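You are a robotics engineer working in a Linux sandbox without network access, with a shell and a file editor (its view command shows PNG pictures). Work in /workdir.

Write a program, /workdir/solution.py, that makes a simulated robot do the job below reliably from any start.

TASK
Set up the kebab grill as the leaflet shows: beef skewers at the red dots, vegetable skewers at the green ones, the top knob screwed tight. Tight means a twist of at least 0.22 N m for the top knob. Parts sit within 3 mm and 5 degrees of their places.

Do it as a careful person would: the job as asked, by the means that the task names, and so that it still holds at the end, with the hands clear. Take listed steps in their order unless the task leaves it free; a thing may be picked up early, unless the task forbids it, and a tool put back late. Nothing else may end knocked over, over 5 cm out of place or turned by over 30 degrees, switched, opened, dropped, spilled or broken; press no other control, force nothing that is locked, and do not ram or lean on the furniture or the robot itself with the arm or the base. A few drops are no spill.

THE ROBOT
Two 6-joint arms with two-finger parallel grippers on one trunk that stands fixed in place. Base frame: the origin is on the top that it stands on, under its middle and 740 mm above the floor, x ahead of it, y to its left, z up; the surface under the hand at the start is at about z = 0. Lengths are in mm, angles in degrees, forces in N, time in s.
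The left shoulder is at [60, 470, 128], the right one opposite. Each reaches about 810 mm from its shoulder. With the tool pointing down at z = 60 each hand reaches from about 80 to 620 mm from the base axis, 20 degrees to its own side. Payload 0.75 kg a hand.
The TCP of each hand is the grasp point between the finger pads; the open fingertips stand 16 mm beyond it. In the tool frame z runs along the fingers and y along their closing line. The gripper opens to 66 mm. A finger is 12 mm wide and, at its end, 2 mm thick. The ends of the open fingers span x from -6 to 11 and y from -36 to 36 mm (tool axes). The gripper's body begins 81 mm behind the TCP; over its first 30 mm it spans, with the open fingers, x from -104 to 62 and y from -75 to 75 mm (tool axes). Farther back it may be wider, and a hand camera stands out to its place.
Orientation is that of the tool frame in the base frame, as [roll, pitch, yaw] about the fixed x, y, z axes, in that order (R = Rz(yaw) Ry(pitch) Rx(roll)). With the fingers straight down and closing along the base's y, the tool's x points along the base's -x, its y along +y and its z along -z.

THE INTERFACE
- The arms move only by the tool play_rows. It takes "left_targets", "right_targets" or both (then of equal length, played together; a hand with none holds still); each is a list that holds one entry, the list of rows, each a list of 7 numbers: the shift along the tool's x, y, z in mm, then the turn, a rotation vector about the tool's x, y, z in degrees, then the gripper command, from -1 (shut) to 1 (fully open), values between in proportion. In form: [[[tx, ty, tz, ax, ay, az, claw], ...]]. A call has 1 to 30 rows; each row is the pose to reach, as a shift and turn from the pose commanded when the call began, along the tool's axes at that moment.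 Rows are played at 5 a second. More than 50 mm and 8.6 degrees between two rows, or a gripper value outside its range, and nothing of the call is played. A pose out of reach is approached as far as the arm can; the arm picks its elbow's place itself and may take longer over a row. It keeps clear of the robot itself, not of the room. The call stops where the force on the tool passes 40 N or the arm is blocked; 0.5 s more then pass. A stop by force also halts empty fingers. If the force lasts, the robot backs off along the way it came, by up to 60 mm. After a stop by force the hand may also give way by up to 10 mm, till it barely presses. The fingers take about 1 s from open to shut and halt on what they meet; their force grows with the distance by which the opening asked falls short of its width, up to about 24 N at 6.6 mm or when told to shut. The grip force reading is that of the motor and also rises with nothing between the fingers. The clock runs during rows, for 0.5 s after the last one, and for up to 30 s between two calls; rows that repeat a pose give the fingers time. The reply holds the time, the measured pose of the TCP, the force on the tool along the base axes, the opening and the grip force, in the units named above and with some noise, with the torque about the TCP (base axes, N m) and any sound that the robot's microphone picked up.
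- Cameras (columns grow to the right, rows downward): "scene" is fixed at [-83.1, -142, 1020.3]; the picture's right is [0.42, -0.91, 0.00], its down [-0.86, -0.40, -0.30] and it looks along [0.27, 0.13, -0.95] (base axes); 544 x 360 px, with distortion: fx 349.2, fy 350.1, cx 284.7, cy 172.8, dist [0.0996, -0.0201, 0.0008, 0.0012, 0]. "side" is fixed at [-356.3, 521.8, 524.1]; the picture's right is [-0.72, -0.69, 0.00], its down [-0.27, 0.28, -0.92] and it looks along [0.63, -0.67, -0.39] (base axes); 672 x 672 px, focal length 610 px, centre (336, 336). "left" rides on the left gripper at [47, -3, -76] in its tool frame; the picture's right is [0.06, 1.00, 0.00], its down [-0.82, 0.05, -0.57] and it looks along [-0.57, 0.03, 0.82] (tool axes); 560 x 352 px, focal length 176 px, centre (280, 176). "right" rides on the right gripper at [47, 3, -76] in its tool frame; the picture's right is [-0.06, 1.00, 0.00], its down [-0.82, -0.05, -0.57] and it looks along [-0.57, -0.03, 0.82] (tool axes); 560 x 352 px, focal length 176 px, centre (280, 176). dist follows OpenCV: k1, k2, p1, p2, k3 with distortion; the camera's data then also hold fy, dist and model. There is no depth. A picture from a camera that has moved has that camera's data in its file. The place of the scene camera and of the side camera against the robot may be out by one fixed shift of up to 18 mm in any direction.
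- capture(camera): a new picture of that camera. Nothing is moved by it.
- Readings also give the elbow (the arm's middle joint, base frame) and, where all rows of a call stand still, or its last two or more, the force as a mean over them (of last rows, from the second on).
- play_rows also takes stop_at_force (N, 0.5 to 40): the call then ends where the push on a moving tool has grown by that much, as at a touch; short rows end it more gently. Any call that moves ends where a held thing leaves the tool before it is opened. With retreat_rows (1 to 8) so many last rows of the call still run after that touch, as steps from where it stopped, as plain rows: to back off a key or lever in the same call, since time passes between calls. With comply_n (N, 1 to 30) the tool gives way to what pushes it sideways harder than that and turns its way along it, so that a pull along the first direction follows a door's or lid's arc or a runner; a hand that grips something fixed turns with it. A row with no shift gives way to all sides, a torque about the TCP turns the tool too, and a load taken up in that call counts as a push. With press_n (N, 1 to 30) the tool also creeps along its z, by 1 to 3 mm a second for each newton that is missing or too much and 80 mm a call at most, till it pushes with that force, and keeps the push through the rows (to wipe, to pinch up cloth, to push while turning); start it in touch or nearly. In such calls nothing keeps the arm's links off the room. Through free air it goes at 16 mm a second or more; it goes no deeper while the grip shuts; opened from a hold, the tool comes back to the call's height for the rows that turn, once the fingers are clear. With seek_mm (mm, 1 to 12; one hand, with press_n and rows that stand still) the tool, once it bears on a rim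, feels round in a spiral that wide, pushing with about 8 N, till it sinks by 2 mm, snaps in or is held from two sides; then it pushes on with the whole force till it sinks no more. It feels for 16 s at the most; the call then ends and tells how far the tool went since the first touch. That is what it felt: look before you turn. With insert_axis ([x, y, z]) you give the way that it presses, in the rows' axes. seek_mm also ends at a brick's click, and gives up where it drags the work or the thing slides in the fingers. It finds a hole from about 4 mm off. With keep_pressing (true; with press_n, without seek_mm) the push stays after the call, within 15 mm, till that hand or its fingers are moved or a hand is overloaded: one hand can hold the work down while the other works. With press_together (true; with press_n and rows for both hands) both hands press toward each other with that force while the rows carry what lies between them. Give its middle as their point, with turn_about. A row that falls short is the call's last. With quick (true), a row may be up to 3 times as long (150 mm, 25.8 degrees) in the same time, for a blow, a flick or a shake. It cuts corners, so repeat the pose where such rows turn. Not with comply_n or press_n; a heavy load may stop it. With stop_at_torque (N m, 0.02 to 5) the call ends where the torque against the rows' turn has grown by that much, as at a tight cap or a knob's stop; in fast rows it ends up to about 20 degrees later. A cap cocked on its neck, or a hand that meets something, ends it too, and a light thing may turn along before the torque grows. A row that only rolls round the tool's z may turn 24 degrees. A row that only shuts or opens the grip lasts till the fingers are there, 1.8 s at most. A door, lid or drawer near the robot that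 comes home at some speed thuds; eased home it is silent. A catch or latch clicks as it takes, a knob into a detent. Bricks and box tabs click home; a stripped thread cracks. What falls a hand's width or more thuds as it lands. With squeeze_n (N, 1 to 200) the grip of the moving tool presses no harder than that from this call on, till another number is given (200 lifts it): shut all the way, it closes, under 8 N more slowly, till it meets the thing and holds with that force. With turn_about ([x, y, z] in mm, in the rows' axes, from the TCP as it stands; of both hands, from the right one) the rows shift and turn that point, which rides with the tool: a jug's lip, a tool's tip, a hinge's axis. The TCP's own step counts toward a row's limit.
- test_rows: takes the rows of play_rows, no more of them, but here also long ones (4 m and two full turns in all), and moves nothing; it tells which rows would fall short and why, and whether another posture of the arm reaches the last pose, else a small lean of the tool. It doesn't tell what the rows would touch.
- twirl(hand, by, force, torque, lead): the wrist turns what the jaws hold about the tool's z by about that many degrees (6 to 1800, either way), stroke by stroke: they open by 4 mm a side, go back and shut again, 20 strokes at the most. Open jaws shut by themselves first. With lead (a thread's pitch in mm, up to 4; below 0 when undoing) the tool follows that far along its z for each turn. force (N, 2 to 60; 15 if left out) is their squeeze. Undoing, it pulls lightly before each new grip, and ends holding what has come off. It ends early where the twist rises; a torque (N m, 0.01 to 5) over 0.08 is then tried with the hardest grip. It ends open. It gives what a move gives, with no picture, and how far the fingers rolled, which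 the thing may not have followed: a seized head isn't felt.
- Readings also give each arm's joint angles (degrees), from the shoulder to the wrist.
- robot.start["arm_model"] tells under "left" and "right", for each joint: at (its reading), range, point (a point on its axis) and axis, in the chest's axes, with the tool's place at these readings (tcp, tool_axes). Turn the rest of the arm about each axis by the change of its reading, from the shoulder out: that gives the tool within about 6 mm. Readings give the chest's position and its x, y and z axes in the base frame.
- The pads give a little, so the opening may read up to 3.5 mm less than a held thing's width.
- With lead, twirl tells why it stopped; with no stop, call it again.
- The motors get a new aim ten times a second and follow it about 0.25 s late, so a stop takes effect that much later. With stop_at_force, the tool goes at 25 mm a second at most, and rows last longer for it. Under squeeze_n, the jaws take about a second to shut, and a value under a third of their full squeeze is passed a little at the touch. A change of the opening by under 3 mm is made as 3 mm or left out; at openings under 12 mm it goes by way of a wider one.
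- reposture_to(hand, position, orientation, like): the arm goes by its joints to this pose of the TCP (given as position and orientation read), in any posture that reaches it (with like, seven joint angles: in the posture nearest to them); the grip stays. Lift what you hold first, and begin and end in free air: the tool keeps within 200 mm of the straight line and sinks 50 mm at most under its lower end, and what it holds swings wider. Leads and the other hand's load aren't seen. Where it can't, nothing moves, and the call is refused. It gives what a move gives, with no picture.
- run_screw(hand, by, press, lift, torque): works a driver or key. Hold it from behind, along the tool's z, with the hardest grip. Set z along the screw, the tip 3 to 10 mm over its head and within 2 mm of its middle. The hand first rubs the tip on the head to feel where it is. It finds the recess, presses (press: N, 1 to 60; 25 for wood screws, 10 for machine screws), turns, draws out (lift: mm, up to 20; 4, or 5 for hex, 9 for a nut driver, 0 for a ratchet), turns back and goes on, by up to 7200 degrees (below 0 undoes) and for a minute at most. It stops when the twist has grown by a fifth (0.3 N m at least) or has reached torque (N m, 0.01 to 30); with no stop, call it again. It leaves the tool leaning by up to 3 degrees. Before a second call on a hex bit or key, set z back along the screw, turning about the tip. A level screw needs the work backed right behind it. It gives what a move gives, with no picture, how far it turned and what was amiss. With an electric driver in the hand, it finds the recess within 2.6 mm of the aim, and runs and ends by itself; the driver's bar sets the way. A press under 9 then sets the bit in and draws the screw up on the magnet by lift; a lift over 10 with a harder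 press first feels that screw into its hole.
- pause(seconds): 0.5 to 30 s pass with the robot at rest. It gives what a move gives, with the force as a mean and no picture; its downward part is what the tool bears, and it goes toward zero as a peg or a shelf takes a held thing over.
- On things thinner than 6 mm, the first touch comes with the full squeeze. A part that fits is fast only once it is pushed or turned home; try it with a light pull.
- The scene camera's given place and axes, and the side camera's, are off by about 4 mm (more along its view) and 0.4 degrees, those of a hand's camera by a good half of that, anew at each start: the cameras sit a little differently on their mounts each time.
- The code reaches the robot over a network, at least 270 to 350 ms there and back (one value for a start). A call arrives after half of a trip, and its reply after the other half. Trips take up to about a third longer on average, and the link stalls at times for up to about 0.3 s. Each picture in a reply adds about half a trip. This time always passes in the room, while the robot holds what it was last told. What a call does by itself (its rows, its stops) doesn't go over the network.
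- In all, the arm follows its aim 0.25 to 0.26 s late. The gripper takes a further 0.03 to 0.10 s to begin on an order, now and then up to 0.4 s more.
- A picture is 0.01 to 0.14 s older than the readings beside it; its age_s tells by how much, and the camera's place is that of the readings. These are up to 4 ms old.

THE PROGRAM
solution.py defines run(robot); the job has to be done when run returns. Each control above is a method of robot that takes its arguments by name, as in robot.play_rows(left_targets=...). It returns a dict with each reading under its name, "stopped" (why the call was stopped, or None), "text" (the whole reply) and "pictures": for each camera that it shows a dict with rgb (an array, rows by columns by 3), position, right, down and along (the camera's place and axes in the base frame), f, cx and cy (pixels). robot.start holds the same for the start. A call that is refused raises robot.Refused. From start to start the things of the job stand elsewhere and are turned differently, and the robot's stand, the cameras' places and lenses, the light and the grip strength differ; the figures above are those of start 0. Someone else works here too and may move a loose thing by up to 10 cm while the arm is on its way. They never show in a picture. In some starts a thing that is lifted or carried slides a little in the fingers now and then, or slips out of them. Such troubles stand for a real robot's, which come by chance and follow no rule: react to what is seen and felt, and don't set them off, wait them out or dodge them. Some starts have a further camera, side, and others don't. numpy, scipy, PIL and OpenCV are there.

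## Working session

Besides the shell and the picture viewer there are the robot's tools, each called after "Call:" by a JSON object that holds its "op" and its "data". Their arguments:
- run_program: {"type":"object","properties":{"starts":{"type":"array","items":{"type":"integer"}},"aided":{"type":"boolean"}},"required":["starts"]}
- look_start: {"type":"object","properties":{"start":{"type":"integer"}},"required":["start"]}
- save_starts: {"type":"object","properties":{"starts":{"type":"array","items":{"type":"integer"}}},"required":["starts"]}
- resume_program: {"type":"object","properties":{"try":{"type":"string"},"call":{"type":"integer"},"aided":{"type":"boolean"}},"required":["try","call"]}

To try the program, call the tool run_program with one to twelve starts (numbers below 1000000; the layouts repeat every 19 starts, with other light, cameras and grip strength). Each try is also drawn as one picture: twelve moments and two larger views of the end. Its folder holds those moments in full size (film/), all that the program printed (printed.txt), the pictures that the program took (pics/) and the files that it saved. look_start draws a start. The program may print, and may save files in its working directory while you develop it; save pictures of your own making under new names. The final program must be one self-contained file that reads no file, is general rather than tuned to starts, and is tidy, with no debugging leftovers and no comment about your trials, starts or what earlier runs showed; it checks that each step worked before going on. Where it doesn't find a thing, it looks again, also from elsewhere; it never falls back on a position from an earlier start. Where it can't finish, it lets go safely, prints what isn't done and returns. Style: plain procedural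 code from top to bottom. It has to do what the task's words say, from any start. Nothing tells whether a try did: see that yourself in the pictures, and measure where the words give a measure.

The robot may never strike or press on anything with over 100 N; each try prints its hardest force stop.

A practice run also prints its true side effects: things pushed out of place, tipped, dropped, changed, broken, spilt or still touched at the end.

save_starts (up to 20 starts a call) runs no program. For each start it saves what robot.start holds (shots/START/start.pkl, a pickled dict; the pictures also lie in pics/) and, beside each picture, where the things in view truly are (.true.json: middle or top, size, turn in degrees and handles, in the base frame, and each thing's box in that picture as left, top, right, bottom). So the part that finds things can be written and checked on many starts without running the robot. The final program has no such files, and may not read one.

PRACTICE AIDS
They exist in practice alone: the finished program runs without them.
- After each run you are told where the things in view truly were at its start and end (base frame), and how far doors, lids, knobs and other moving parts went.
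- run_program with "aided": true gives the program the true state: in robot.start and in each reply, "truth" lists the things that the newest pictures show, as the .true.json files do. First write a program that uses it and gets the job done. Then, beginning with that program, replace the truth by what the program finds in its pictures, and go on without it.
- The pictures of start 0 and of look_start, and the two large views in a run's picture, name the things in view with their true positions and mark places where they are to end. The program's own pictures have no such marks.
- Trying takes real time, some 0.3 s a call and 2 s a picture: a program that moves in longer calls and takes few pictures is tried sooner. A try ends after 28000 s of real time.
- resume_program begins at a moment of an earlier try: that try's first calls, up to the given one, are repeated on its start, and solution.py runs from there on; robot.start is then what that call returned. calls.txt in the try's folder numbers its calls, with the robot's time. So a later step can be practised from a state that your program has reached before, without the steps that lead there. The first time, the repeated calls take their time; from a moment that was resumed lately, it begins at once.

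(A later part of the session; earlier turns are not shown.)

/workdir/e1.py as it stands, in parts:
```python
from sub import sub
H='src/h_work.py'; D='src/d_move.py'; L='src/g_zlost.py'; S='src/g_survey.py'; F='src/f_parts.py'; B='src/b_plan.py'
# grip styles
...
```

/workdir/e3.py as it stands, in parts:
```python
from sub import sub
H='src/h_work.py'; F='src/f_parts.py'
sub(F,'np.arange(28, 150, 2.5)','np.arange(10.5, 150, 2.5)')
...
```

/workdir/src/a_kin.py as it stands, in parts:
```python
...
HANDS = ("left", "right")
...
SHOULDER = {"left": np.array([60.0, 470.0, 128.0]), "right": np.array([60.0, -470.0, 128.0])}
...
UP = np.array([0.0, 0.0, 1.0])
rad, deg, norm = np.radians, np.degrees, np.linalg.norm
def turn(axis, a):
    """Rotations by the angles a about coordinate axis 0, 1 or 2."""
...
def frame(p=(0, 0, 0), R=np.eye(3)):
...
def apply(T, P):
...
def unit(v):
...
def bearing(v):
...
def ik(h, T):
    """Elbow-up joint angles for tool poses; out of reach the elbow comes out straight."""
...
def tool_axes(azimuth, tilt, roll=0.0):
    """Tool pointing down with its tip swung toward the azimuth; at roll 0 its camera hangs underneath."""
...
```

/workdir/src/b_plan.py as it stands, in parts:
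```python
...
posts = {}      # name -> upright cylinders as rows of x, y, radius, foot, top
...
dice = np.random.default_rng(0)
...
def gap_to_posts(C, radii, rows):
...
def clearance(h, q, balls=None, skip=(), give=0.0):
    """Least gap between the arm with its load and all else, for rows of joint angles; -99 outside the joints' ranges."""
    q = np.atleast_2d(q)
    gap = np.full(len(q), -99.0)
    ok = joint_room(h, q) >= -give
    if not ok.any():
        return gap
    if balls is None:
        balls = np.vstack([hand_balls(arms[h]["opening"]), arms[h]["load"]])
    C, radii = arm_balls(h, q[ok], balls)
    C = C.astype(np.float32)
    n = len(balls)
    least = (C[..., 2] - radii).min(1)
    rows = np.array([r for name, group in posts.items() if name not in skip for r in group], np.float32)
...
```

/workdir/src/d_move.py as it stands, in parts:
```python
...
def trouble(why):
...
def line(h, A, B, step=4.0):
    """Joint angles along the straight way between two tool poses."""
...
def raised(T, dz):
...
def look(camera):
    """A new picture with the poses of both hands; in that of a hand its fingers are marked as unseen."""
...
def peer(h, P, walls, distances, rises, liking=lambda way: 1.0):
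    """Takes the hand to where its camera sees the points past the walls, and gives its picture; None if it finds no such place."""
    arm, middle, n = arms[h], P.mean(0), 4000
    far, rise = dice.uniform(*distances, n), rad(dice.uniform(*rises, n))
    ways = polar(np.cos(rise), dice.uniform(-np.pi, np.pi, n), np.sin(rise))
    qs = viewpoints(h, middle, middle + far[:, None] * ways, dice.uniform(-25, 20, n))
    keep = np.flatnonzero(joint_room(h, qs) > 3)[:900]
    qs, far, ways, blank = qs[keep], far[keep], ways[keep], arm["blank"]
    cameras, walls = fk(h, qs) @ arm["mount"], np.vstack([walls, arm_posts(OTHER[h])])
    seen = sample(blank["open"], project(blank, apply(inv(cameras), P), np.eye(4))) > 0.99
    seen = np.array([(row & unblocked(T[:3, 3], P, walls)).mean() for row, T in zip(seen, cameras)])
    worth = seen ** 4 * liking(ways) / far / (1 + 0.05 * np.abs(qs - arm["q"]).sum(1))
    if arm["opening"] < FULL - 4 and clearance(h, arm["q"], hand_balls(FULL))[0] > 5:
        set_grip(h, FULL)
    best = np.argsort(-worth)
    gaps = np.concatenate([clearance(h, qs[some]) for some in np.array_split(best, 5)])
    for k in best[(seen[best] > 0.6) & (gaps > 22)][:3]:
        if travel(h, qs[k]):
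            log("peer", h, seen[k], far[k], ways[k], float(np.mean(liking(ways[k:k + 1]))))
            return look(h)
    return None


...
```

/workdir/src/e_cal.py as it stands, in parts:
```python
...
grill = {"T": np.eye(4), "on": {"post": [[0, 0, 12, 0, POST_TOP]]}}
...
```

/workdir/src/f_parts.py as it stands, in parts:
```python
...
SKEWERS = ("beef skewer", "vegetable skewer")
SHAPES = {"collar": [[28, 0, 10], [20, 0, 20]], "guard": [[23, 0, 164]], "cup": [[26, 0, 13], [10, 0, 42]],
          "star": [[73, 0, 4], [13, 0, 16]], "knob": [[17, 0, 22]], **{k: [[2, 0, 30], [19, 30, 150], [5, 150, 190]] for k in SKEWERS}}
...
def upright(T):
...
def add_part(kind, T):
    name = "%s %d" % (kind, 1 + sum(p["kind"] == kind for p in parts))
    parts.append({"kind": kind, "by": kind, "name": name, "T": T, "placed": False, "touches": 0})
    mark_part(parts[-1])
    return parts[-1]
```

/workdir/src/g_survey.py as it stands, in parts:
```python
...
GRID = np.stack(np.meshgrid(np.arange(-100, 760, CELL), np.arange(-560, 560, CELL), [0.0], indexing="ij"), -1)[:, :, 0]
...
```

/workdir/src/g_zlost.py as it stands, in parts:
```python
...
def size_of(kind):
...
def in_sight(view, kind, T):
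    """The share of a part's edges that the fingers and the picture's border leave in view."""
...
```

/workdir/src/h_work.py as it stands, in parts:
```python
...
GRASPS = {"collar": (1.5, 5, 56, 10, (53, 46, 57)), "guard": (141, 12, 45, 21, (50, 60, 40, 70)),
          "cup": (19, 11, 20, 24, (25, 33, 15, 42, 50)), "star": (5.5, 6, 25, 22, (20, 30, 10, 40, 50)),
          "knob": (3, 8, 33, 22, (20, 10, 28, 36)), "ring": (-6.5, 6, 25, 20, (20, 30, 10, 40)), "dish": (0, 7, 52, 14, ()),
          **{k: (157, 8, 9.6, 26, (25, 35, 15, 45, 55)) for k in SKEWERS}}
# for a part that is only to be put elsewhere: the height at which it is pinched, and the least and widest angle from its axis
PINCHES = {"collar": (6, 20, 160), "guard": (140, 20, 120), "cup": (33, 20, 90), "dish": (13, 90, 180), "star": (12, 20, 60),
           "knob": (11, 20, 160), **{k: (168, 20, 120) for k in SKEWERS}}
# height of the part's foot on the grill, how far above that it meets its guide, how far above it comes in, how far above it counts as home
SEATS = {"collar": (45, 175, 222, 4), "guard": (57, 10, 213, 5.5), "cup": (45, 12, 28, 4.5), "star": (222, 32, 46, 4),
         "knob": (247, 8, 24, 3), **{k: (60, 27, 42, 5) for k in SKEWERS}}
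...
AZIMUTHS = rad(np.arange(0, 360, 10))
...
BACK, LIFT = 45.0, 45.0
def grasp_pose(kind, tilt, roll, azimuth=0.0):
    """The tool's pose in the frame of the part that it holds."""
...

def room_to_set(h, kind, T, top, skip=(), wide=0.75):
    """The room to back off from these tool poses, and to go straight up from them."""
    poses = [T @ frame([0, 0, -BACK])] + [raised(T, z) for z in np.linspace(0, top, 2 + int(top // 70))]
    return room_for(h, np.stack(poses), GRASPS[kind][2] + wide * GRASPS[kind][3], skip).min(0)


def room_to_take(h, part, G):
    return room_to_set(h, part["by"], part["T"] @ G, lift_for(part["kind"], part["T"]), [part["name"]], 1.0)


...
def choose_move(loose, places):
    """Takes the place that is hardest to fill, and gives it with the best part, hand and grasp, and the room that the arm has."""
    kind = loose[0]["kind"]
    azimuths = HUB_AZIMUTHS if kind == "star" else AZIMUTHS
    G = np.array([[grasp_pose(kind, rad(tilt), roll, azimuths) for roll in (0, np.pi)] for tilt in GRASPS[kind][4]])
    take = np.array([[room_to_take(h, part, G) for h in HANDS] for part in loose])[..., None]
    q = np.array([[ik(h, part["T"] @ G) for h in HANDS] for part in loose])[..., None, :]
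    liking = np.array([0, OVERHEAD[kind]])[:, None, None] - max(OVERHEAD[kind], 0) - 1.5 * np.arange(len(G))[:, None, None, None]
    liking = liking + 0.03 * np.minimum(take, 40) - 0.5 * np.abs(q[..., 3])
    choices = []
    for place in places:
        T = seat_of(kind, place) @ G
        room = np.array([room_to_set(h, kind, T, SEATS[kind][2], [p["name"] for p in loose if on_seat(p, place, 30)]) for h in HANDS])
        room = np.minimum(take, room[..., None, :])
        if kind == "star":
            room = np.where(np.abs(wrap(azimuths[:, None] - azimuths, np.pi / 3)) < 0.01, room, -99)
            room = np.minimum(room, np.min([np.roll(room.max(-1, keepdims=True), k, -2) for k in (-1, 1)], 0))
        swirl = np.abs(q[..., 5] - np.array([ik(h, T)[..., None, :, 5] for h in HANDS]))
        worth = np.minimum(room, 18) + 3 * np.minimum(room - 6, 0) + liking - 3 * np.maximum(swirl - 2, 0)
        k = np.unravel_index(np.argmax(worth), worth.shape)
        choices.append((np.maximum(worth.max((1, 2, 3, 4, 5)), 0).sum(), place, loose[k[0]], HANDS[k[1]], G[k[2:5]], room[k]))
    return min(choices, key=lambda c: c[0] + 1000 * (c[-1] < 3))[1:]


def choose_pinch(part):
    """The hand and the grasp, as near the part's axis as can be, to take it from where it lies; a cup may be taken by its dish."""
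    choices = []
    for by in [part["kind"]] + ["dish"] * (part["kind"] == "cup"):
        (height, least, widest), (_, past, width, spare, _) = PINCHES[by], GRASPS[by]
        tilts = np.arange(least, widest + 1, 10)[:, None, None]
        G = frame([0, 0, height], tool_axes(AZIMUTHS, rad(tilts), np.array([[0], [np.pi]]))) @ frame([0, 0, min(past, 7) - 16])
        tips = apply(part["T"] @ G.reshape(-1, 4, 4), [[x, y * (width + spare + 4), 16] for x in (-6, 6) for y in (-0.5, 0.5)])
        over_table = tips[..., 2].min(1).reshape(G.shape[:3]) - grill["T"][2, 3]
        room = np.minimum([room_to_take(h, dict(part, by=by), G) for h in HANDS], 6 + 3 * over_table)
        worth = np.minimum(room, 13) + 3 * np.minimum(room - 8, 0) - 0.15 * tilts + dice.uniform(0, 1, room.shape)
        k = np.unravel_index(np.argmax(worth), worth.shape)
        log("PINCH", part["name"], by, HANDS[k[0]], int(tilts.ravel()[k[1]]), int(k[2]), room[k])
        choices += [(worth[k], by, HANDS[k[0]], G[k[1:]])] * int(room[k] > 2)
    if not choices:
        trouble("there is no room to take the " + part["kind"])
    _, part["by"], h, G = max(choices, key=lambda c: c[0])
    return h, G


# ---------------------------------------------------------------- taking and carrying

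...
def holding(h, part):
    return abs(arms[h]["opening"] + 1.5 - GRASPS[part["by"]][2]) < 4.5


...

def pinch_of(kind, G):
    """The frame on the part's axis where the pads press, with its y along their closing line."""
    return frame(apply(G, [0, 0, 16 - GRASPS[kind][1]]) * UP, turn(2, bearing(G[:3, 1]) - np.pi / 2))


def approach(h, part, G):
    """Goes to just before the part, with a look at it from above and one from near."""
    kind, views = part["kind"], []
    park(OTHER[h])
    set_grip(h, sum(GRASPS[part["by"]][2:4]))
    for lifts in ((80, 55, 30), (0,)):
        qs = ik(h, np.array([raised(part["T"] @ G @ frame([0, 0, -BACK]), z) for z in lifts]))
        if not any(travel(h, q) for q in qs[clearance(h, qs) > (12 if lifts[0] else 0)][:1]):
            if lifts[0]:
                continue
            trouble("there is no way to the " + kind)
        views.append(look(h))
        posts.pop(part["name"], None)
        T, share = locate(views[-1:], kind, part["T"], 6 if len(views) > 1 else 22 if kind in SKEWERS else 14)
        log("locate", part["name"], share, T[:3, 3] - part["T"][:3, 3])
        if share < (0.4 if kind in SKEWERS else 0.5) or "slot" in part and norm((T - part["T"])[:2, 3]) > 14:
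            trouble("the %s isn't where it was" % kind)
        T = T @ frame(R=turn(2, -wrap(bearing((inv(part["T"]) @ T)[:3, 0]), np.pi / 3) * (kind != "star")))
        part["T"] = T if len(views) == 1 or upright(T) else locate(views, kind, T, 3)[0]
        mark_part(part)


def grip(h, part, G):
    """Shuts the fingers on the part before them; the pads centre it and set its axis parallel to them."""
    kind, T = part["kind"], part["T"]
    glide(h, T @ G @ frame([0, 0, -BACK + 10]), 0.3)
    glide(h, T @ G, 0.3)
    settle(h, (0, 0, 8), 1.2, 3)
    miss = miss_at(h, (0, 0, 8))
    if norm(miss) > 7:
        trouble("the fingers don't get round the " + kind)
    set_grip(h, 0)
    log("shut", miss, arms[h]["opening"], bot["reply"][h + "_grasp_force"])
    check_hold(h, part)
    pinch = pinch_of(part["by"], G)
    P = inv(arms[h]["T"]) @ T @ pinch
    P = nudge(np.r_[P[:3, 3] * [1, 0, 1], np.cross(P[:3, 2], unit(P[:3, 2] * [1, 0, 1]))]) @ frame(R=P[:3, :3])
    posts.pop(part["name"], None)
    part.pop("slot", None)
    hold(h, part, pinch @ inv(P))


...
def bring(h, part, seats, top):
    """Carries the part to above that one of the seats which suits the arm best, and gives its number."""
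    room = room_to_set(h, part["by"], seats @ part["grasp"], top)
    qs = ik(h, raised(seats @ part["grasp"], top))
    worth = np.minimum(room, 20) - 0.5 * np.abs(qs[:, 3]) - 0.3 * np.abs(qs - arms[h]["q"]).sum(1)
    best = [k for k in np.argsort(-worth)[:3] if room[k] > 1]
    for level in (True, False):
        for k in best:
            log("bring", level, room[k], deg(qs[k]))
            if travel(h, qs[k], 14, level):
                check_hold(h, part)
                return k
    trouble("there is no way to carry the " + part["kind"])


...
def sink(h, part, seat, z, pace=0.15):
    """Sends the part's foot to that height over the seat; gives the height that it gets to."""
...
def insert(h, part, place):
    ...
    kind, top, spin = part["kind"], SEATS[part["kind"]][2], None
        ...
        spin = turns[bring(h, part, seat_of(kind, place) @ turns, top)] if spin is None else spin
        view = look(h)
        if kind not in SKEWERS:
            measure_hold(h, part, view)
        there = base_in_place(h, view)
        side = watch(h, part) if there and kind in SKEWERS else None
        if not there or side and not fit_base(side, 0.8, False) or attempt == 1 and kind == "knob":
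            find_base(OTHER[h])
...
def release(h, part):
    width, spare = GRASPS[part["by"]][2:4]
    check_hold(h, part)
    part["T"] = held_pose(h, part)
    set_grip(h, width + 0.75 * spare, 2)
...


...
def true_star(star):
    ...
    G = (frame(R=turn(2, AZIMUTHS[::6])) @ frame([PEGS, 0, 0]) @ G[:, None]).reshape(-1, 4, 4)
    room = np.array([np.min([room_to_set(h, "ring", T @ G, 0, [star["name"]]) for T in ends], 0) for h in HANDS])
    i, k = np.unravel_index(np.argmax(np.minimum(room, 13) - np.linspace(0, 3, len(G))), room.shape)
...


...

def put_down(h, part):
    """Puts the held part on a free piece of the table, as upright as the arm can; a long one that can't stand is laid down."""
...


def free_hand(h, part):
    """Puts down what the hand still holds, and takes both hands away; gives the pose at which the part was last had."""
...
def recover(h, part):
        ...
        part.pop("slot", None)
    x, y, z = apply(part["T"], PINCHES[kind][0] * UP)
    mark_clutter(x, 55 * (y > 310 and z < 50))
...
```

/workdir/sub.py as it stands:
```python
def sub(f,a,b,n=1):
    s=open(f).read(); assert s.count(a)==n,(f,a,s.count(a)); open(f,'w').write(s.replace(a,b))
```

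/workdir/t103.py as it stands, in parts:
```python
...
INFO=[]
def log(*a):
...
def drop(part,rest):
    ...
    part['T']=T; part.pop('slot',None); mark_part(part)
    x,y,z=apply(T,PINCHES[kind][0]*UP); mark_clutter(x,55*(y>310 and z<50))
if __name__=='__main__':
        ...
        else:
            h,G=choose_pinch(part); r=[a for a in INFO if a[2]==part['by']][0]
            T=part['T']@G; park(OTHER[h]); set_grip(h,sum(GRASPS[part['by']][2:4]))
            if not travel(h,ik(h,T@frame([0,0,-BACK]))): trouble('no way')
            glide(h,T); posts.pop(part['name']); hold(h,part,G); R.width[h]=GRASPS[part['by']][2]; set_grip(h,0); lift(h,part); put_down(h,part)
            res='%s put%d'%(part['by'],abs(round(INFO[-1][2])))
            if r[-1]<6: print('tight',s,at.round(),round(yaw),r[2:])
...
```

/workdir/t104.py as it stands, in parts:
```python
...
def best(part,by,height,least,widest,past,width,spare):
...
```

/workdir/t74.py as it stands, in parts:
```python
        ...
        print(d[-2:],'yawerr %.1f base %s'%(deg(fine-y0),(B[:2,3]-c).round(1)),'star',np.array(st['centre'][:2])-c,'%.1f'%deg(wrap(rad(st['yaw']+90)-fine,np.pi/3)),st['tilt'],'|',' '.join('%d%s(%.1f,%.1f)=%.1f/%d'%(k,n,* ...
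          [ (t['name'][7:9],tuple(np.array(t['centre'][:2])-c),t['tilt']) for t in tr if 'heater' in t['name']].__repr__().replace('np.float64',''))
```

```bash
cd /workdir; cat > e4.py <<'E'
from sub import sub
import re
H='src/h_work.py'; F='src/f_parts.py'
a=open(H).read()
i=a.index('# for a part that is only to be put elsewhere'); j=a.index('# height of the part\'s foot on the grill')
a=a[:i]+'''# where to pinch a part that is only to be put elsewhere: height, width, room to open, least and widest angle from its axis
PINCHES = {"collar": [(6, 56, 10, 20, 160)], "guard": [(140, 45, 21, 20, 120), (82, 45, 21, 70, 110)],
           "cup": [(33, 20, 24, 20, 90), (13, 52, 14, 90, 180)], "star": [(12, 25, 22, 20, 60)], "knob": [(11, 33, 22, 20, 160)],
           **{k: [(168, 9.6, 18, 20, 140), (18, 4, 22, 120, 160), (18, 4, 22, 50, 110)] for k in SKEWERS}}
'''+a[j:]
a=a.replace('(18, 4, 22, 120, 160), (18, 4, 22, 50, 110)','(18, 4, 22, 60, 160)')
a=a.replace(' "dish": (0, 7, 52, 14, ()),','')
i=a.index('def choose_pinch'); j=a.index('# ---------------------------------------------------------------- taking and carrying')
a=a[:i]+'''def choose_pinch(part):
    """The hand and the grasp, as near the part's axis as can be, to take it from where it lies."""
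    choices = []
    for height, width, spare, least, widest in PINCHES[part["kind"]]:
        tilts = np.arange(least, widest + 1, 10)[:, None, None]
        G = frame([0, 0, height], tool_axes(AZIMUTHS, rad(tilts), np.array([[0], [np.pi]]))) @ frame([0, 0, min(GRASPS[part["kind"]][1], 7) - 16])
        tips = apply(part["T"] @ G.reshape(-1, 4, 4), [[x, y * (width + spare + 4), 16] for x in (-6, 6) for y in (-0.5, 0.5)])
        over_table = tips[..., 2].min(1).reshape(G.shape[:3]) - grill["T"][2, 3]
        room = np.minimum([room_to_take(h, dict(part, jaws=(width, spare)), G) for h in HANDS], 6 + 3 * over_table)
        worth = np.minimum(room, 13) + 3 * np.minimum(room - 8, 0) - 0.15 * tilts + dice.uniform(0, 1, room.shape) - 2 * len(choices)
        k = np.unravel_index(np.argmax(worth), worth.shape)
        log("PINCH", part["name"], width, HANDS[k[0]], int(tilts.ravel()[k[1]]), int(k[2]), room[k])
        choices += [(worth[k], (width, spare), HANDS[k[0]], G[k[1:]])] * int(room[k] > 2)
    if not choices:
        trouble("there is no room to take the " + part["kind"])
    _, part["jaws"], h, G = max(choices, key=lambda c: c[0])
    return h, G


'''+a[j:]
i=a.index('def put_down'); j=a.index('def free_hand')
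a=a[:i]+'''def rests_at(part, spots, tilt):
    """The poses, turned every way, at which the held part touches the table at the spots when it is tilted about the closing line."""
    kind = part["kind"]
    R = Rotation.from_rotvec(tilt * unit(part["grasp"][:3, 1] * [1, 1, 0])).as_matrix()
    height = max(min(r, 14 if kind in SKEWERS else r) * abs(np.sin(tilt)) - foot * np.cos(tilt) for r, foot, _ in SHAPES[kind])
    rest = frame(UP * (grill["T"][2, 3] + height + 1) - R[:, 2] * [1, 1, 0] * SHAPES[kind][-1][2] / 2, R)
    return (frame(spots)[:, None] @ frame(R=turn(2, AZIMUTHS[::2])) @ rest).reshape(-1, 4, 4)


def room_to_return(kind, seats):
    """The room that a hand would have to take a lying part from these poses in its usual way."""
    grasps = [grasp_pose(kind, rad(max(GRASPS[kind][4])), roll, bearing(-seats[0, 2, :3])) for roll in (0, np.pi)]
    return np.max([room_to_set(h, GRASPS[kind][2:4], seats @ G, LIFT) for h in HANDS for G in grasps], 0)


def put_down(h, part):
    """Puts the held part on a free piece of the table, as upright as the arm can; a long one that can't stand is laid down."""
    kind, G = part["kind"], part["grasp"]
    spots = GRID[::8, ::8].reshape(-1, 3)
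    spots = spots[(spots[:, 0] > 100) & (spots[:, 0] < 460) & (np.abs(spots[:, 1]) < 320)]
    worth = np.minimum(gap_to_posts(spots[:, None] + 5 * UP, 0, np.vstack(list(posts.values()))), size_of(kind) + 55) - 0.05 * np.abs(spots[:, 1])
    worth += dice.uniform(0, 12, len(spots)) - 0.4 * np.maximum(norm(spots - SHOULDER[h], axis=1) - 540, 0)
    spots = spots[np.argsort(-worth)]
    tilts = [90, -90] if kind in SKEWERS else [0, 90, -90] if kind == "guard" else [0, 20, -20, 40, -40, 60, -60, 90, -90]
    for some, tilt in [(some, tilt) for some in (spots[:14], spots[14:260:5]) for tilt in rad(tilts)]:
        seats = rests_at(part, some, tilt)
        seats = seats[np.minimum(room_to_set(h, part["jaws"], seats @ G, 50), clearance(h, ik(h, raised(seats @ G, 20)))) > 7]
        if len(seats):
            again = np.minimum(room_to_return(kind, seats), 12) if abs(tilt) > 1.5 else np.zeros(len(seats))
            seats = seats[again > again.max() - 2]
            seat = seats[bring(h, part, seats, 50)]
            log("PUT DOWN", part["name"], deg(tilt), seat[:3, 3], again.max())
            sink(h, part, seat, 0)
            return release(h, part)
    trouble("there is no room to put the %s down" % kind)


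'''+a[j:]
open(H,'w').write(a)
sub(H,'''def room_to_set(h, kind, T, top, skip=(), wide=0.75):
    """The room to back off from these tool poses, and to go straight up from them."""''','''def room_to_set(h, jaws, T, top, skip=(), wide=0.75):
    """The room to back off from these tool poses, and to go straight up from them; the jaws are a width and the room to open."""''')
sub(H,'GRASPS[kind][2] + wide * GRASPS[kind][3], skip)','jaws[0] + wide * jaws[1], skip)')
sub(H,'room_to_set(h, part["by"], part["T"]','room_to_set(h, part["jaws"], part["T"]')
sub(H,'room_to_set(h, kind, T, SEATS[kind][2]','room_to_set(h, GRASPS[kind][2:4], T, SEATS[kind][2]')
sub(H,'GRASPS[part["by"]][2]) < 4.5','part["jaws"][0]) < 4.5')
sub(H,'sum(GRASPS[part["by"]][2:4])','sum(part["jaws"])')
sub(H,'pinch_of(part["by"], G)','pinch_of(kind, G)')
sub(H,'room_to_set(h, part["by"], seats','room_to_set(h, part["jaws"], seats')
sub(H,'''    width, spare = GRASPS[part["by"]][2:4]
    part["by"] = part["kind"]
''','''    (width, spare), part["jaws"] = part["jaws"], GRASPS[part["kind"]][2:4]
''')
sub(H,'width, spare = GRASPS[part["by"]][2:4]','width, spare = part["jaws"]')
sub(H,'room_to_set(h, "ring", T @ G','room_to_set(h, GRASPS["ring"][2:4], T @ G')
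sub(H,'PINCHES[kind][0] * UP','PINCHES[kind][0][0] * UP')
sub(F,'"by": kind,','"jaws": GRASPS[kind][2:4],')
sub('t103.py','PINCHES[kind][0]*UP','PINCHES[kind][0][0]*UP')
sub('t103.py',"a[2]==part['by']","a[2]==part['jaws'][0]")
sub('t103.py',"sum(GRASPS[part['by']][2:4])","sum(part['jaws'])")
sub('t103.py',"GRASPS[part['by']][2]","part['jaws'][0]")
sub('t103.py',"res='%s put%d'%(part['by'],abs(round(INFO[-1][2])))","res='%s put%d%s'%(part['jaws'][0],abs(round(INFO[-1][2])),'!' if abs(INFO[-1][2])>80 and INFO[-1][4]<3 else '')")
E
python e4.py; grep -n '"by"' src/[a-h]_*.py; (for a in "veg 0 30" "collar 1 20" "knob 1 20"; do python t103.py $a; done > d2.txt 2>&1 &); for a in "beef 0 30" "guard 1 30" "cup 1 30"; do python t103.py $a; done 2>&1 | sed 's/np.float64//g' | cut -c1-200;  cat d2.txt | sed 's/np.float64//g' | cut -c1-200
```

```text
FAIL 6 [208. 328.  13.] -11 there is no room to take the beef skewer [(9.6, 'left', 80, 0, (-16.210205078125)), (4, 'left', 80, 1, (1.4432173051264372))]
FAIL 12 [227. 318.  13.] 121 there is no room to take the beef skewer [(9.6, 'left', 120, 0, (-1.3645744323730469)), (4, 'left', 60, 0, (-12.57162364836662))]
tight 3 [391. 167.  13.] 24 (9.6, 'left', 70, 0, (5.775781461399447))
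beef skewer (90, 13) {'direct': 11, '4 put90': 11, 'FAIL': 2, '9.6 put90': 5, '4 put90!': 1}
tight 13 [472.  57.  23.] -111 (45, 'right', 60, 1, (-2.024920506631175))
tight 7 [405. 370.  23.] -175 (45, 'left', 120, 1, (1.814873849191974))
tight 10 [320. -22.  23.] 52 (45, 'right', 90, 0, (0.5217302383915072))
tight 2 [478. 266.  23.] 150 (45, 'left', 120, 1, (3.0309391144783273))
tight 5 [478.  68.  23.] 36 (45, 'left', 110, 0, (3.580114712683482))
tight 2 [435. 331.  23.] -165 (45, 'left', 110, 1, (-4.663441196564705))
tight 18 [348. -64.  23.] 76 (45, 'right', 100, 0, (0.3828536317508835))
guard (90, 22.5) {'45 put0': 2, 'direct': 20, '45 put90': 8}
cup (118, 29.4) {'52 put40': 12, '20 put40': 4, '20 put20': 10, '52 put60': 3, '52 put90': 1}
tight 7 [338. 387.  13.] 158 (9.6, 'left', 110, 0, (4.32366943359375))
vegetable skewer (90, 13) {'4 put90': 11, 'direct': 14, '9.6 put90': 5}
FAIL 1 [ 379. -117.   11.] 61 there is no room to put the collar down [(56, 'right', 150, 1, (16.745575720264064))]
collar (180, 21) {'56 put90': 19, 'FAIL': 1}
knob (180, 21.4) {'33 put90!': 1, '33 put90': 19}
```

```bash
cd /workdir; cat > e5.py <<'E'
from sub import sub
H='src/h_work.py'; B='src/b_plan.py'
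sub(H,'''        views.append(look(h))
        posts.pop(part["name"], None)
''','''        view = look(h)
        if kind in SKEWERS and not upright(part["T"]) and in_sight(view, kind, part["T"]) < 0.6:
            continue
        views.append(view)
        posts.pop(part["name"], None)
''')
sub(B,'''    q = np.atleast_2d(q)
''','''    q = np.atleast_2d(q)
    if len(q) > 120:
        return np.concatenate([clearance(h, some, balls, skip, give) for some in np.array_split(q, 1 + len(q) // 120)])
''')
sub('src/d_move.py','''    gaps = np.concatenate([clearance(h, qs[some]) for some in np.array_split(best, 5)])
    for k in best[(seen[best] > 0.6) & (gaps > 22)][:3]:''','''    best = best[seen[best] > 0.6]
    for k in best[clearance(h, qs[best]) > 22][:3]:''')
E
python e5.py; /usr/bin/time -v python dry.py 3 2>&1 | grep -E "^3|Maximum res|Elapsed" | cut -c1-900; tail -1 runs/019_start*/printed.txt | grep real; free -m; cat replay.py | head -40
```

```text
               total        used        free      shared  buff/cache   available
Mem:            3984         342        3414          13         469        3642
Swap:              0           0           0
"""Replays a recorded try through the program that made it, to get the told joint angles."""
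import sys,pickle,glob,json,os,numpy as np
from PIL import Image
d=os.path.abspath(sys.argv[1]); code=open(d+'/solution.py').read(); s=int(d.split('start')[-1])
O=pickle.load(open(d+'/out.pkl','rb')); trace={n:r for n,_,r in O['trace']}
files=sorted(f for f in glob.glob(d+'/pics/*.png') if not f.split('/')[-1].startswith('000'))
def pic(f):
    j=json.load(open(f[:-4]+'.json')); j['rgb']=np.asarray(Image.open(f).convert('RGB')); return j
class R:
    class Refused(Exception): pass
    def __init__(z): z.start=pickle.load(open('/workdir/shots/%d/start.pkl'%s,'rb')); z.n=0; z.p=0
    def capture(z,camera):
        z.n+=1; z.p+=1; assert z.n not in trace and camera in files[z.p-1],('diverged',z.n)
        return {'pictures':{camera:pic(files[z.p-1])},'truth':O['truth'][z.p]}
    def __getattr__(z,name):
        def f(**k):
            z.n+=1; assert z.n in trace,('diverged',z.n); return trace[z.n]
        return f
os.makedirs('/tmp/rp%d'%s,exist_ok=True); os.chdir('/tmp/rp%d'%s)
g={}; exec(code,g); REC=[]; aim=g['motor_aim']; play=g['play']; rows=[]
def motor_aim(h,q):
    a=aim(h,q); rows.append((q.copy(),a+g['arms'][h]['offset'],g['arms'][h]['way'].copy(),g['weight_torques'](h,q))); return a
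def play2(h,qs,*a,**k):
    rows.clear(); r=play(h,qs,*a,**k); REC.append(dict(n=g['COUNT']['calls'],h=h,rows=list(rows),q=g['arms'][h]['q'].copy(),t=g['bot']['reply']['clock'],load=len(g['arms'][h]['load']))); return r
g['motor_aim']=motor_aim; g['play']=play2; g['run'](R()); pickle.dump(REC,open('/workdir/runs/rec%d.pkl'%s,'wb')); print(len(REC),REC[-1]['n'])tail: option used in invalid context -- 1
```

```bash
cd /workdir && ls && wc -l src/*.py && cat mk.sh
```

```text
bak
d1.txt
d2.txt
dig.py
dimfit.py
dry.py
e1.py
e2.py
e3.py
e4.py
e5.py
fake.py
lib.py
mk.sh
pics
replay.py
runs
shots
solution.py
src
start0
sub.py
t1.py
t10.py
t100.py
t101.py
t102.py
t103.py
t104.py
t11.py
t12.py
t13.py
t14.py
t15.py
t16.py
t17.py
t18.py
t19.py
t2.py
t20.py
t21.py
t22.py
t23.py
t24.py
t25.py
t26.py
t27.py
t28.py
t29.py
t3.py
t30.py
t31.py
t32.py
t33.py
t34.py
t35.py
t36.py
t37.py
t38.py
t39.py
t4.py
t40.py
t41.py
t42.py
t43.py
t44.py
t45.py
t5.py
t50.py
t51.py
t52.py
t53.py
t54.py
t55.py
t56.py
t57.py
t58.py
t59.py
t6.py
t60.py
t61.py
t62.py
t63.py
t64.py
t65.py
t66.py
t67.py
t68.py
t69.py
t7.py
t70.py
t71.py
t72.py
t73.py
t74.py
t75.py
t76.py
t77.py
t78.py
t79.py
t8.py
t80.py
t81.py
t82.py
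t83.py
t84.py
t85.py
t86.py
t87.py
t88.py
t89.py
t9.py
t90.py
t91.py
t92.py
t93.py
t94.py
t95.py
t96.py
t97.py
t98.py
t99.py
v.py
view
views003.pkl
views003b.pkl
   113 src/a_kin.py
   172 src/b_plan.py
   159 src/c_see.py
   237 src/d_move.py
   122 src/e_cal.py
    33 src/exp2.py
    46 src/exp_common.py
   193 src/f_parts.py
   277 src/g_survey.py
   150 src/g_zlost.py
   839 src/h_work.py
   112 src/kin.py
    47 src/vis0.py
    65 src/x_cal.py
    46 src/x_data.py
    42 src/x_dev.py
    32 src/y_exp1.py
    62 src/y_exp2.py
    17 src/y_full.py
    70 src/y_scen.py
    34 src/y_scen2.py
  2868 total
#!/bin/bash
cd /workdir && cat src/[a-h]_*.py "$@" > solution.py && python -c "import ast;ast.parse(open('solution.py').read())" && wc -l solution.py
```

```bash
cd /workdir && cat src/a_kin.py src/b_plan.py
```

```text
import numpy as np
import cv2
from scipy import ndimage
from scipy.optimize import least_squares
from scipy.spatial.transform import Rotation

# ---------------------------------------------------------------- geometry and kinematics

HANDS = ("left", "right")
OTHER = {"left": "right", "right": "left"}
SHOULDER = {"left": np.array([60.0, 470.0, 128.0]), "right": np.array([60.0, -470.0, 128.0])}
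UPPER, BEND, FORE, TOOL = 305.85, np.radians(11.227), 300.0, 199.7
JOINT_LOW = np.radians([-168, -85, 27, -168, 14, -170.0])
JOINT_HIGH = np.radians([168, 66, 143, 168, 121, 170.0])
UP = np.array([0.0, 0.0, 1.0])
rad, deg, norm = np.radians, np.degrees, np.linalg.norm


def turn(axis, a):
    """Rotations by the angles a about coordinate axis 0, 1 or 2."""
    a = np.asarray(a, float)
    i, j = (axis + 1) % 3, (axis + 2) % 3
    R = np.zeros(a.shape + (3, 3))
    R[..., axis, axis] = 1
    R[..., i, i] = R[..., j, j] = np.cos(a)
    R[..., j, i] = np.sin(a)
    R[..., i, j] = -np.sin(a)
    return R


def frame(p=(0, 0, 0), R=np.eye(3)):
    p = np.asarray(p, float)
    T = np.zeros(np.broadcast_shapes(p.shape[:-1], R.shape[:-2]) + (4, 4))
    T[..., :3, :3], T[..., :3, 3], T[..., 3, 3] = R, p, 1
    return T


def inv(T):
    return np.linalg.inv(T)


def apply(T, P):
    return np.asarray(P, float) @ np.swapaxes(T[..., :3, :3], -1, -2) + (T[:3, 3] if T.ndim == 2 else T[:, None, :3, 3])


def rotvec(R):
    return Rotation.from_matrix(R).as_rotvec()


def nudge(x):
    """Frame from a shift and a rotation vector."""
    return frame(x[:3], cv2.Rodrigues(np.array(x[3:6], float))[0])


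def wrap(a, period=2 * np.pi):
    return (a + period / 2) % period - period / 2


def unit(v):
    return v / np.maximum(norm(v, axis=-1, keepdims=True), 1e-9)


def polar(r, a, z=0.0):
    return np.stack(np.broadcast_arrays(r * np.cos(a), r * np.sin(a), z), -1).astype(float)


def bearing(v):
    return np.arctan2(v[..., 1], v[..., 0])


def chain(h, q):
    """Elbow and wrist places and the rotations of upper arm, forearm, wrist and tool."""
    q = np.asarray(q, float)
    R1 = turn(2, q[..., 0]) @ turn(1, q[..., 1])
    R2 = R1 @ turn(1, q[..., 2]) @ turn(2, q[..., 3])
    R3 = R2 @ turn(1, q[..., 4])
    elbow = SHOULDER[h] + UPPER * (R1 @ np.array([np.sin(BEND), 0, np.cos(BEND)]))
    return elbow, elbow + FORE * R2[..., 2], R1, R2, R3, R3 @ turn(2, q[..., 5])


def fk(h, q):
    _, wrist, _, _, _, R = chain(h, q)
    return frame(wrist + TOOL * R[..., 2], R)


def ik(h, T):
    """Elbow-up joint angles for tool poses; out of reach the elbow comes out straight."""
    w = T[..., :3, 3] - TOOL * T[..., :3, 2] - SHOULDER[h]
    c = np.clip(((w * w).sum(-1) - UPPER ** 2 - FORE ** 2) / (2 * UPPER * FORE), -1, 1)
    e = np.arccos(c)
    s = np.arctan2(np.hypot(w[..., 0], w[..., 1]), w[..., 2]) - np.arctan2(FORE * np.sin(e), UPPER + FORE * c)
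    M = np.swapaxes(turn(2, bearing(w)) @ turn(1, s + e), -1, -2) @ T[..., :3, :3]
    return np.stack([bearing(w), s - BEND, e + BEND, np.arctan2(M[..., 1, 2], M[..., 0, 2]),
                     np.arccos(np.clip(M[..., 2, 2], -1, 1)), np.arctan2(M[..., 2, 1], -M[..., 2, 0])], -1)


def jacobian(h, q, point=None):
    elbow, wrist, R1, R2, R3, R = chain(h, q)
    point = wrist + TOOL * R[:, 2] if point is None else point
    axes = np.array([UP, R1[:, 1], R1[:, 1], R2[:, 2], R2[:, 1], R3[:, 2]])
    at = np.array([SHOULDER[h], SHOULDER[h], elbow, wrist, wrist, wrist])
    return np.vstack([np.cross(axes, point - at).T, axes.T])


def tool_axes(azimuth, tilt, roll=0.0):
    """Tool pointing down with its tip swung toward the azimuth; at roll 0 its camera hangs underneath."""
    return turn(2, azimuth) @ turn(1, np.pi - np.asarray(tilt)) @ turn(2, roll)


def read_pose(reply, h):
    return frame(reply[h + "_position"], Rotation.from_euler("xyz", reply[h + "_orientation"], degrees=True).as_matrix())


# ---------------------------------------------------------------- clearance and path planning

arms = {h: {} for h in HANDS}
posts = {}      # name -> upright cylinders as rows of x, y, radius, foot, top
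slabs = {}      # name -> (frame, half sizes) of a box
dice = np.random.default_rng(0)

BODY = np.array([[x, y, -86, 16] for x in (-10, 10) for y in np.linspace(-61, 61, 8)]
                + [[53, 0, -82, 11], [35, 0, -86, 6], [24, 0, -97, 9], [-14, 0, -117, 30], [-26, 0, -96, 16],
                   [0, 0, -160, 42], [0, 0, -200, 42], [-55, 0, -124, 16]]
                + [[x, y, z, 19] for x, z in ((-80, -122), (-96, -113)) for y in (-10, 10)], float)
LEVERS = np.array([500, 500, 400, 150, 220, 100.0])


def beware(T=frame(-999 * UP), half=(0, 0, 0)):
    """Marks a box in which things may stand that haven't been seen yet; without arguments there is none."""
    slabs["unknown"] = T, np.array(half)


def hand_balls(opening):
    """Balls (x, y, z, radius) that fill the fingers and the gripper, in the tool frame."""
    rows = []
    for z in (15, 11, 6, 0, -8, -17, -28, -40, -50, -64):
        grow = min(16 - z, 62) * 24 / 62
        r = 1 + grow / 2
        wide = max((6 + grow if z > -60 else 22) - r, 0)
        rows += [[x, s * (opening / 2 + r), z, r] for x in (-wide, 0, wide) for s in (-1, 1)]
    return np.vstack([rows, BODY])


def arm_balls(h, q, balls):
    """Centres and radii of the balls of the hand and the two links, for rows of joint angles."""
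    elbow, wrist, _, _, _, R = chain(h, q)
    hand = apply(frame(wrist + TOOL * R[..., 2], R), balls[:, :3])
    t = np.linspace(0, 1, 8)[None, :-1, None]
    fore = elbow[:, None] + t * (wrist - elbow)[:, None]
    upper = elbow[:, None] + t[:, 1:6] * (SHOULDER[h] - elbow)[:, None]
    return np.concatenate([hand, fore, upper], 1), np.r_[balls[:, 3], 55, 48, 32, 30, 30, 38, 42, np.full(5, 48)]


def arm_posts(h, q=None):
    """The arm without its load, as upright cylinders."""
    C, radii = arm_balls(h, (arms[h]["q"] if q is None else q)[None], hand_balls(arms[h]["opening"]))
    return np.c_[C[0, :, :2], radii, C[0, :, 2] - radii, C[0, :, 2] + radii]


def gap_to_posts(C, radii, rows):
    dr = np.hypot(C[..., 0, None] - rows[:, 0], C[..., 1, None] - rows[:, 1]) - rows[:, 2]
    dz = np.maximum(rows[:, 3] - C[..., 2, None], C[..., 2, None] - rows[:, 4])
    d = np.hypot(np.maximum(dr, 0), np.maximum(dz, 0)) + np.minimum(np.maximum(dr, dz), 0)
    return (d.min(-1) - radii).min(-1)


def joint_room(h, q):
    """How many degrees the joints are from the ends of their ranges, and the wrist from the waist's axis."""
    read = q - arms[h]["offset"]
    out = UPPER * np.sin(q[..., 1] + BEND) + FORE * np.sin(q[..., 1] + q[..., 2])
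    return np.minimum(deg(np.minimum(read - JOINT_LOW, JOINT_HIGH - read).min(-1)), (out - 65) / 5)


def clearance(h, q, balls=None, skip=(), give=0.0):
    """Least gap between the arm with its load and all else, for rows of joint angles; -99 outside the joints' ranges."""
    q = np.atleast_2d(q)
    if len(q) > 120:
        return np.concatenate([clearance(h, some, balls, skip, give) for some in np.array_split(q, 1 + len(q) // 120)])
    gap = np.full(len(q), -99.0)
    ok = joint_room(h, q) >= -give
    if not ok.any():
        return gap
    if balls is None:
        balls = np.vstack([hand_balls(arms[h]["opening"]), arms[h]["load"]])
    C, radii = arm_balls(h, q[ok], balls)
    C = C.astype(np.float32)
    n = len(balls)
    least = (C[..., 2] - radii).min(1)
    rows = np.array([r for name, group in posts.items() if name not in skip for r in group], np.float32)
    least = np.minimum(least, gap_to_posts(C, radii, rows))
    least = np.minimum(least, gap_to_posts(C[:, :n], radii[:n], np.array(
        [[*SHOULDER[h][:2], 108, 0, 20], [*SHOULDER[h][:2], 70, 0, 175]], np.float32)))
    for name, (T, half) in slabs.items():
        if name not in skip:
            d = np.abs((C - T[:3, 3].astype(np.float32)) @ T[:3, :3].astype(np.float32)) - half
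            least = np.minimum(least, (norm(np.maximum(d, 0), axis=-1) + np.minimum(d.max(-1), 0) - radii).min(1))
    big = np.flatnonzero(radii[:n] > 8)
    own = norm(C[:, big, None] - C[:, None, [n + 1, n + 2, n + 3, n + 4, n + 7, n + 8, n + 9, n + 10]], axis=-1)
    least = np.minimum(least, 5 * (own - radii[big, None] - 30).min((1, 2)))
    mate = OTHER[h]
    if mate not in skip:
        D, sizes = arm_balls(mate, arms[mate]["q"][None], np.vstack([hand_balls(arms[mate]["opening"]), arms[mate]["load"]]))
        D, sizes = D[0, sizes > 4].astype(np.float32), sizes[sizes > 4]
        square = (C * C).sum(-1)[..., None] + (D * D).sum(-1) - 2 * C @ D.T
        least = np.minimum(least, ((np.sqrt(np.maximum(square, 0)) - sizes).min(-1) - radii).min(1) - 15)
    gap[ok] = least
    return gap


def find_path(h, start, goal, joints_of, weights, low, high, margin=20.0):
    """Joint angles along a clear path between two configurations, or None."""
    ends = np.array([start, goal])
    give = max(0.1 - joint_room(h, joints_of(ends)[0]), 0)
    slack = np.minimum(clearance(h, joints_of(ends), give=give), margin) - 1.5
    if slack[1] < -20:
        return None

    def between(a, b, step=12.0):
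        return np.linspace(a, b, int(norm((b - a) * weights) / step) + 2)

    def clear(a, b, ease=1.0):
        c = between(a, b)
        q = joints_of(c)
        if np.abs(np.diff(q, axis=0)).max() > 0.5:
            return False
        need = np.minimum((slack + 0.15 * norm((c[:, None] - ends) * weights, axis=-1)).min(1), ease * margin)
        return all((clearance(h, q[k::4], give=give) >= need[k::4]).all() for k in (2, 0, 1, 3) if k < len(q))

    route = [start, goal] if clear(start, goal) else None
    trees = [[(start, -1)], [(goal, -1)]]
    for n in range(0 if route else 800):
        tree, mate, ease = trees[n % 2], trees[1 - n % 2], np.clip(1.15 - n / 1000, 0.65, 1)
        aim = dice.uniform(low, high)
        if n % 3:
            aim = np.clip(ends[0] + dice.uniform() * (ends[1] - ends[0]) + dice.normal(0, 130, len(aim)) / weights, low, high)
        i = int(np.argmin([norm((c - aim) * weights) for c, _ in tree]))
        aim = tree[i][0] + (aim - tree[i][0]) * min(1, dice.uniform(50, 220) / norm((aim - tree[i][0]) * weights))
        if not clear(tree[i][0], aim, ease):
            continue
        tree.append((aim, i))
        j = int(np.argmin([norm((c - aim) * weights) for c, _ in mate]))
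        if clear(aim, mate[j][0], ease):
            halves = []
            for t, k in ((tree, len(tree) - 1), (mate, j)):
                halves.append([])
                while k >= 0:
                    halves[-1].append(t[k][0])
                    k = t[k][1]
            route = halves[n % 2][::-1] + halves[1 - n % 2]
            break
    if route is None:
        return None
    for _ in range(30 if len(route) > 2 else 0):
        i, j = sorted(dice.choice(len(route) - 1, 2, replace=False))
        a = route[i] + dice.uniform() * (route[i + 1] - route[i])
        b = route[j] + dice.uniform() * (route[j + 1] - route[j])
        if clear(a, b):
            route = route[:i + 1] + [a, b] + route[j + 1:]
    return joints_of(np.vstack([start] + [between(a, b, 5.0)[1:] for a, b in zip(route, route[1:])]))


def free_path(h, q, margin=20.0):
    return find_path(h, arms[h]["q"], q, lambda c: c, LEVERS, JOINT_LOW, JOINT_HIGH, margin)


def level_path(h, T, margin=20.0):
    """A path on which the tool turns about the vertical alone, so that its load stays upright."""
    now = fk(h, arms[h]["q"])
    spin = T[:3, :3] @ now[:3, :3].T
    angle = np.arctan2(spin[1, 0] - spin[0, 1], spin[0, 0] + spin[1, 1])
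    lean = rotvec(turn(2, -angle) @ spin)
    for total in (angle, angle - np.sign(angle) * 2 * np.pi):
        start, goal = np.r_[now[:3, 3], 0, 0], np.r_[T[:3, 3], total, 1]

        def joints_of(c):
            return ik(h, frame(c[:, :3], turn(2, c[:, 3]) @ Rotation.from_rotvec(c[:, 4:] * lean).as_matrix() @ now[:3, :3]))

        low = np.r_[np.minimum(start, goal)[:3] - [200, 200, 20], min(total, 0) - 1, 0]
        high = np.r_[np.maximum(start, goal)[:3] + [200, 200, 220], max(total, 0) + 1, 1]
        path = find_path(h, start, goal, joints_of, np.array([1, 1, 1, 170, 1 + 200 * norm(lean)]), low, high, margin)
        if path is not None:
            return path
    return None
```

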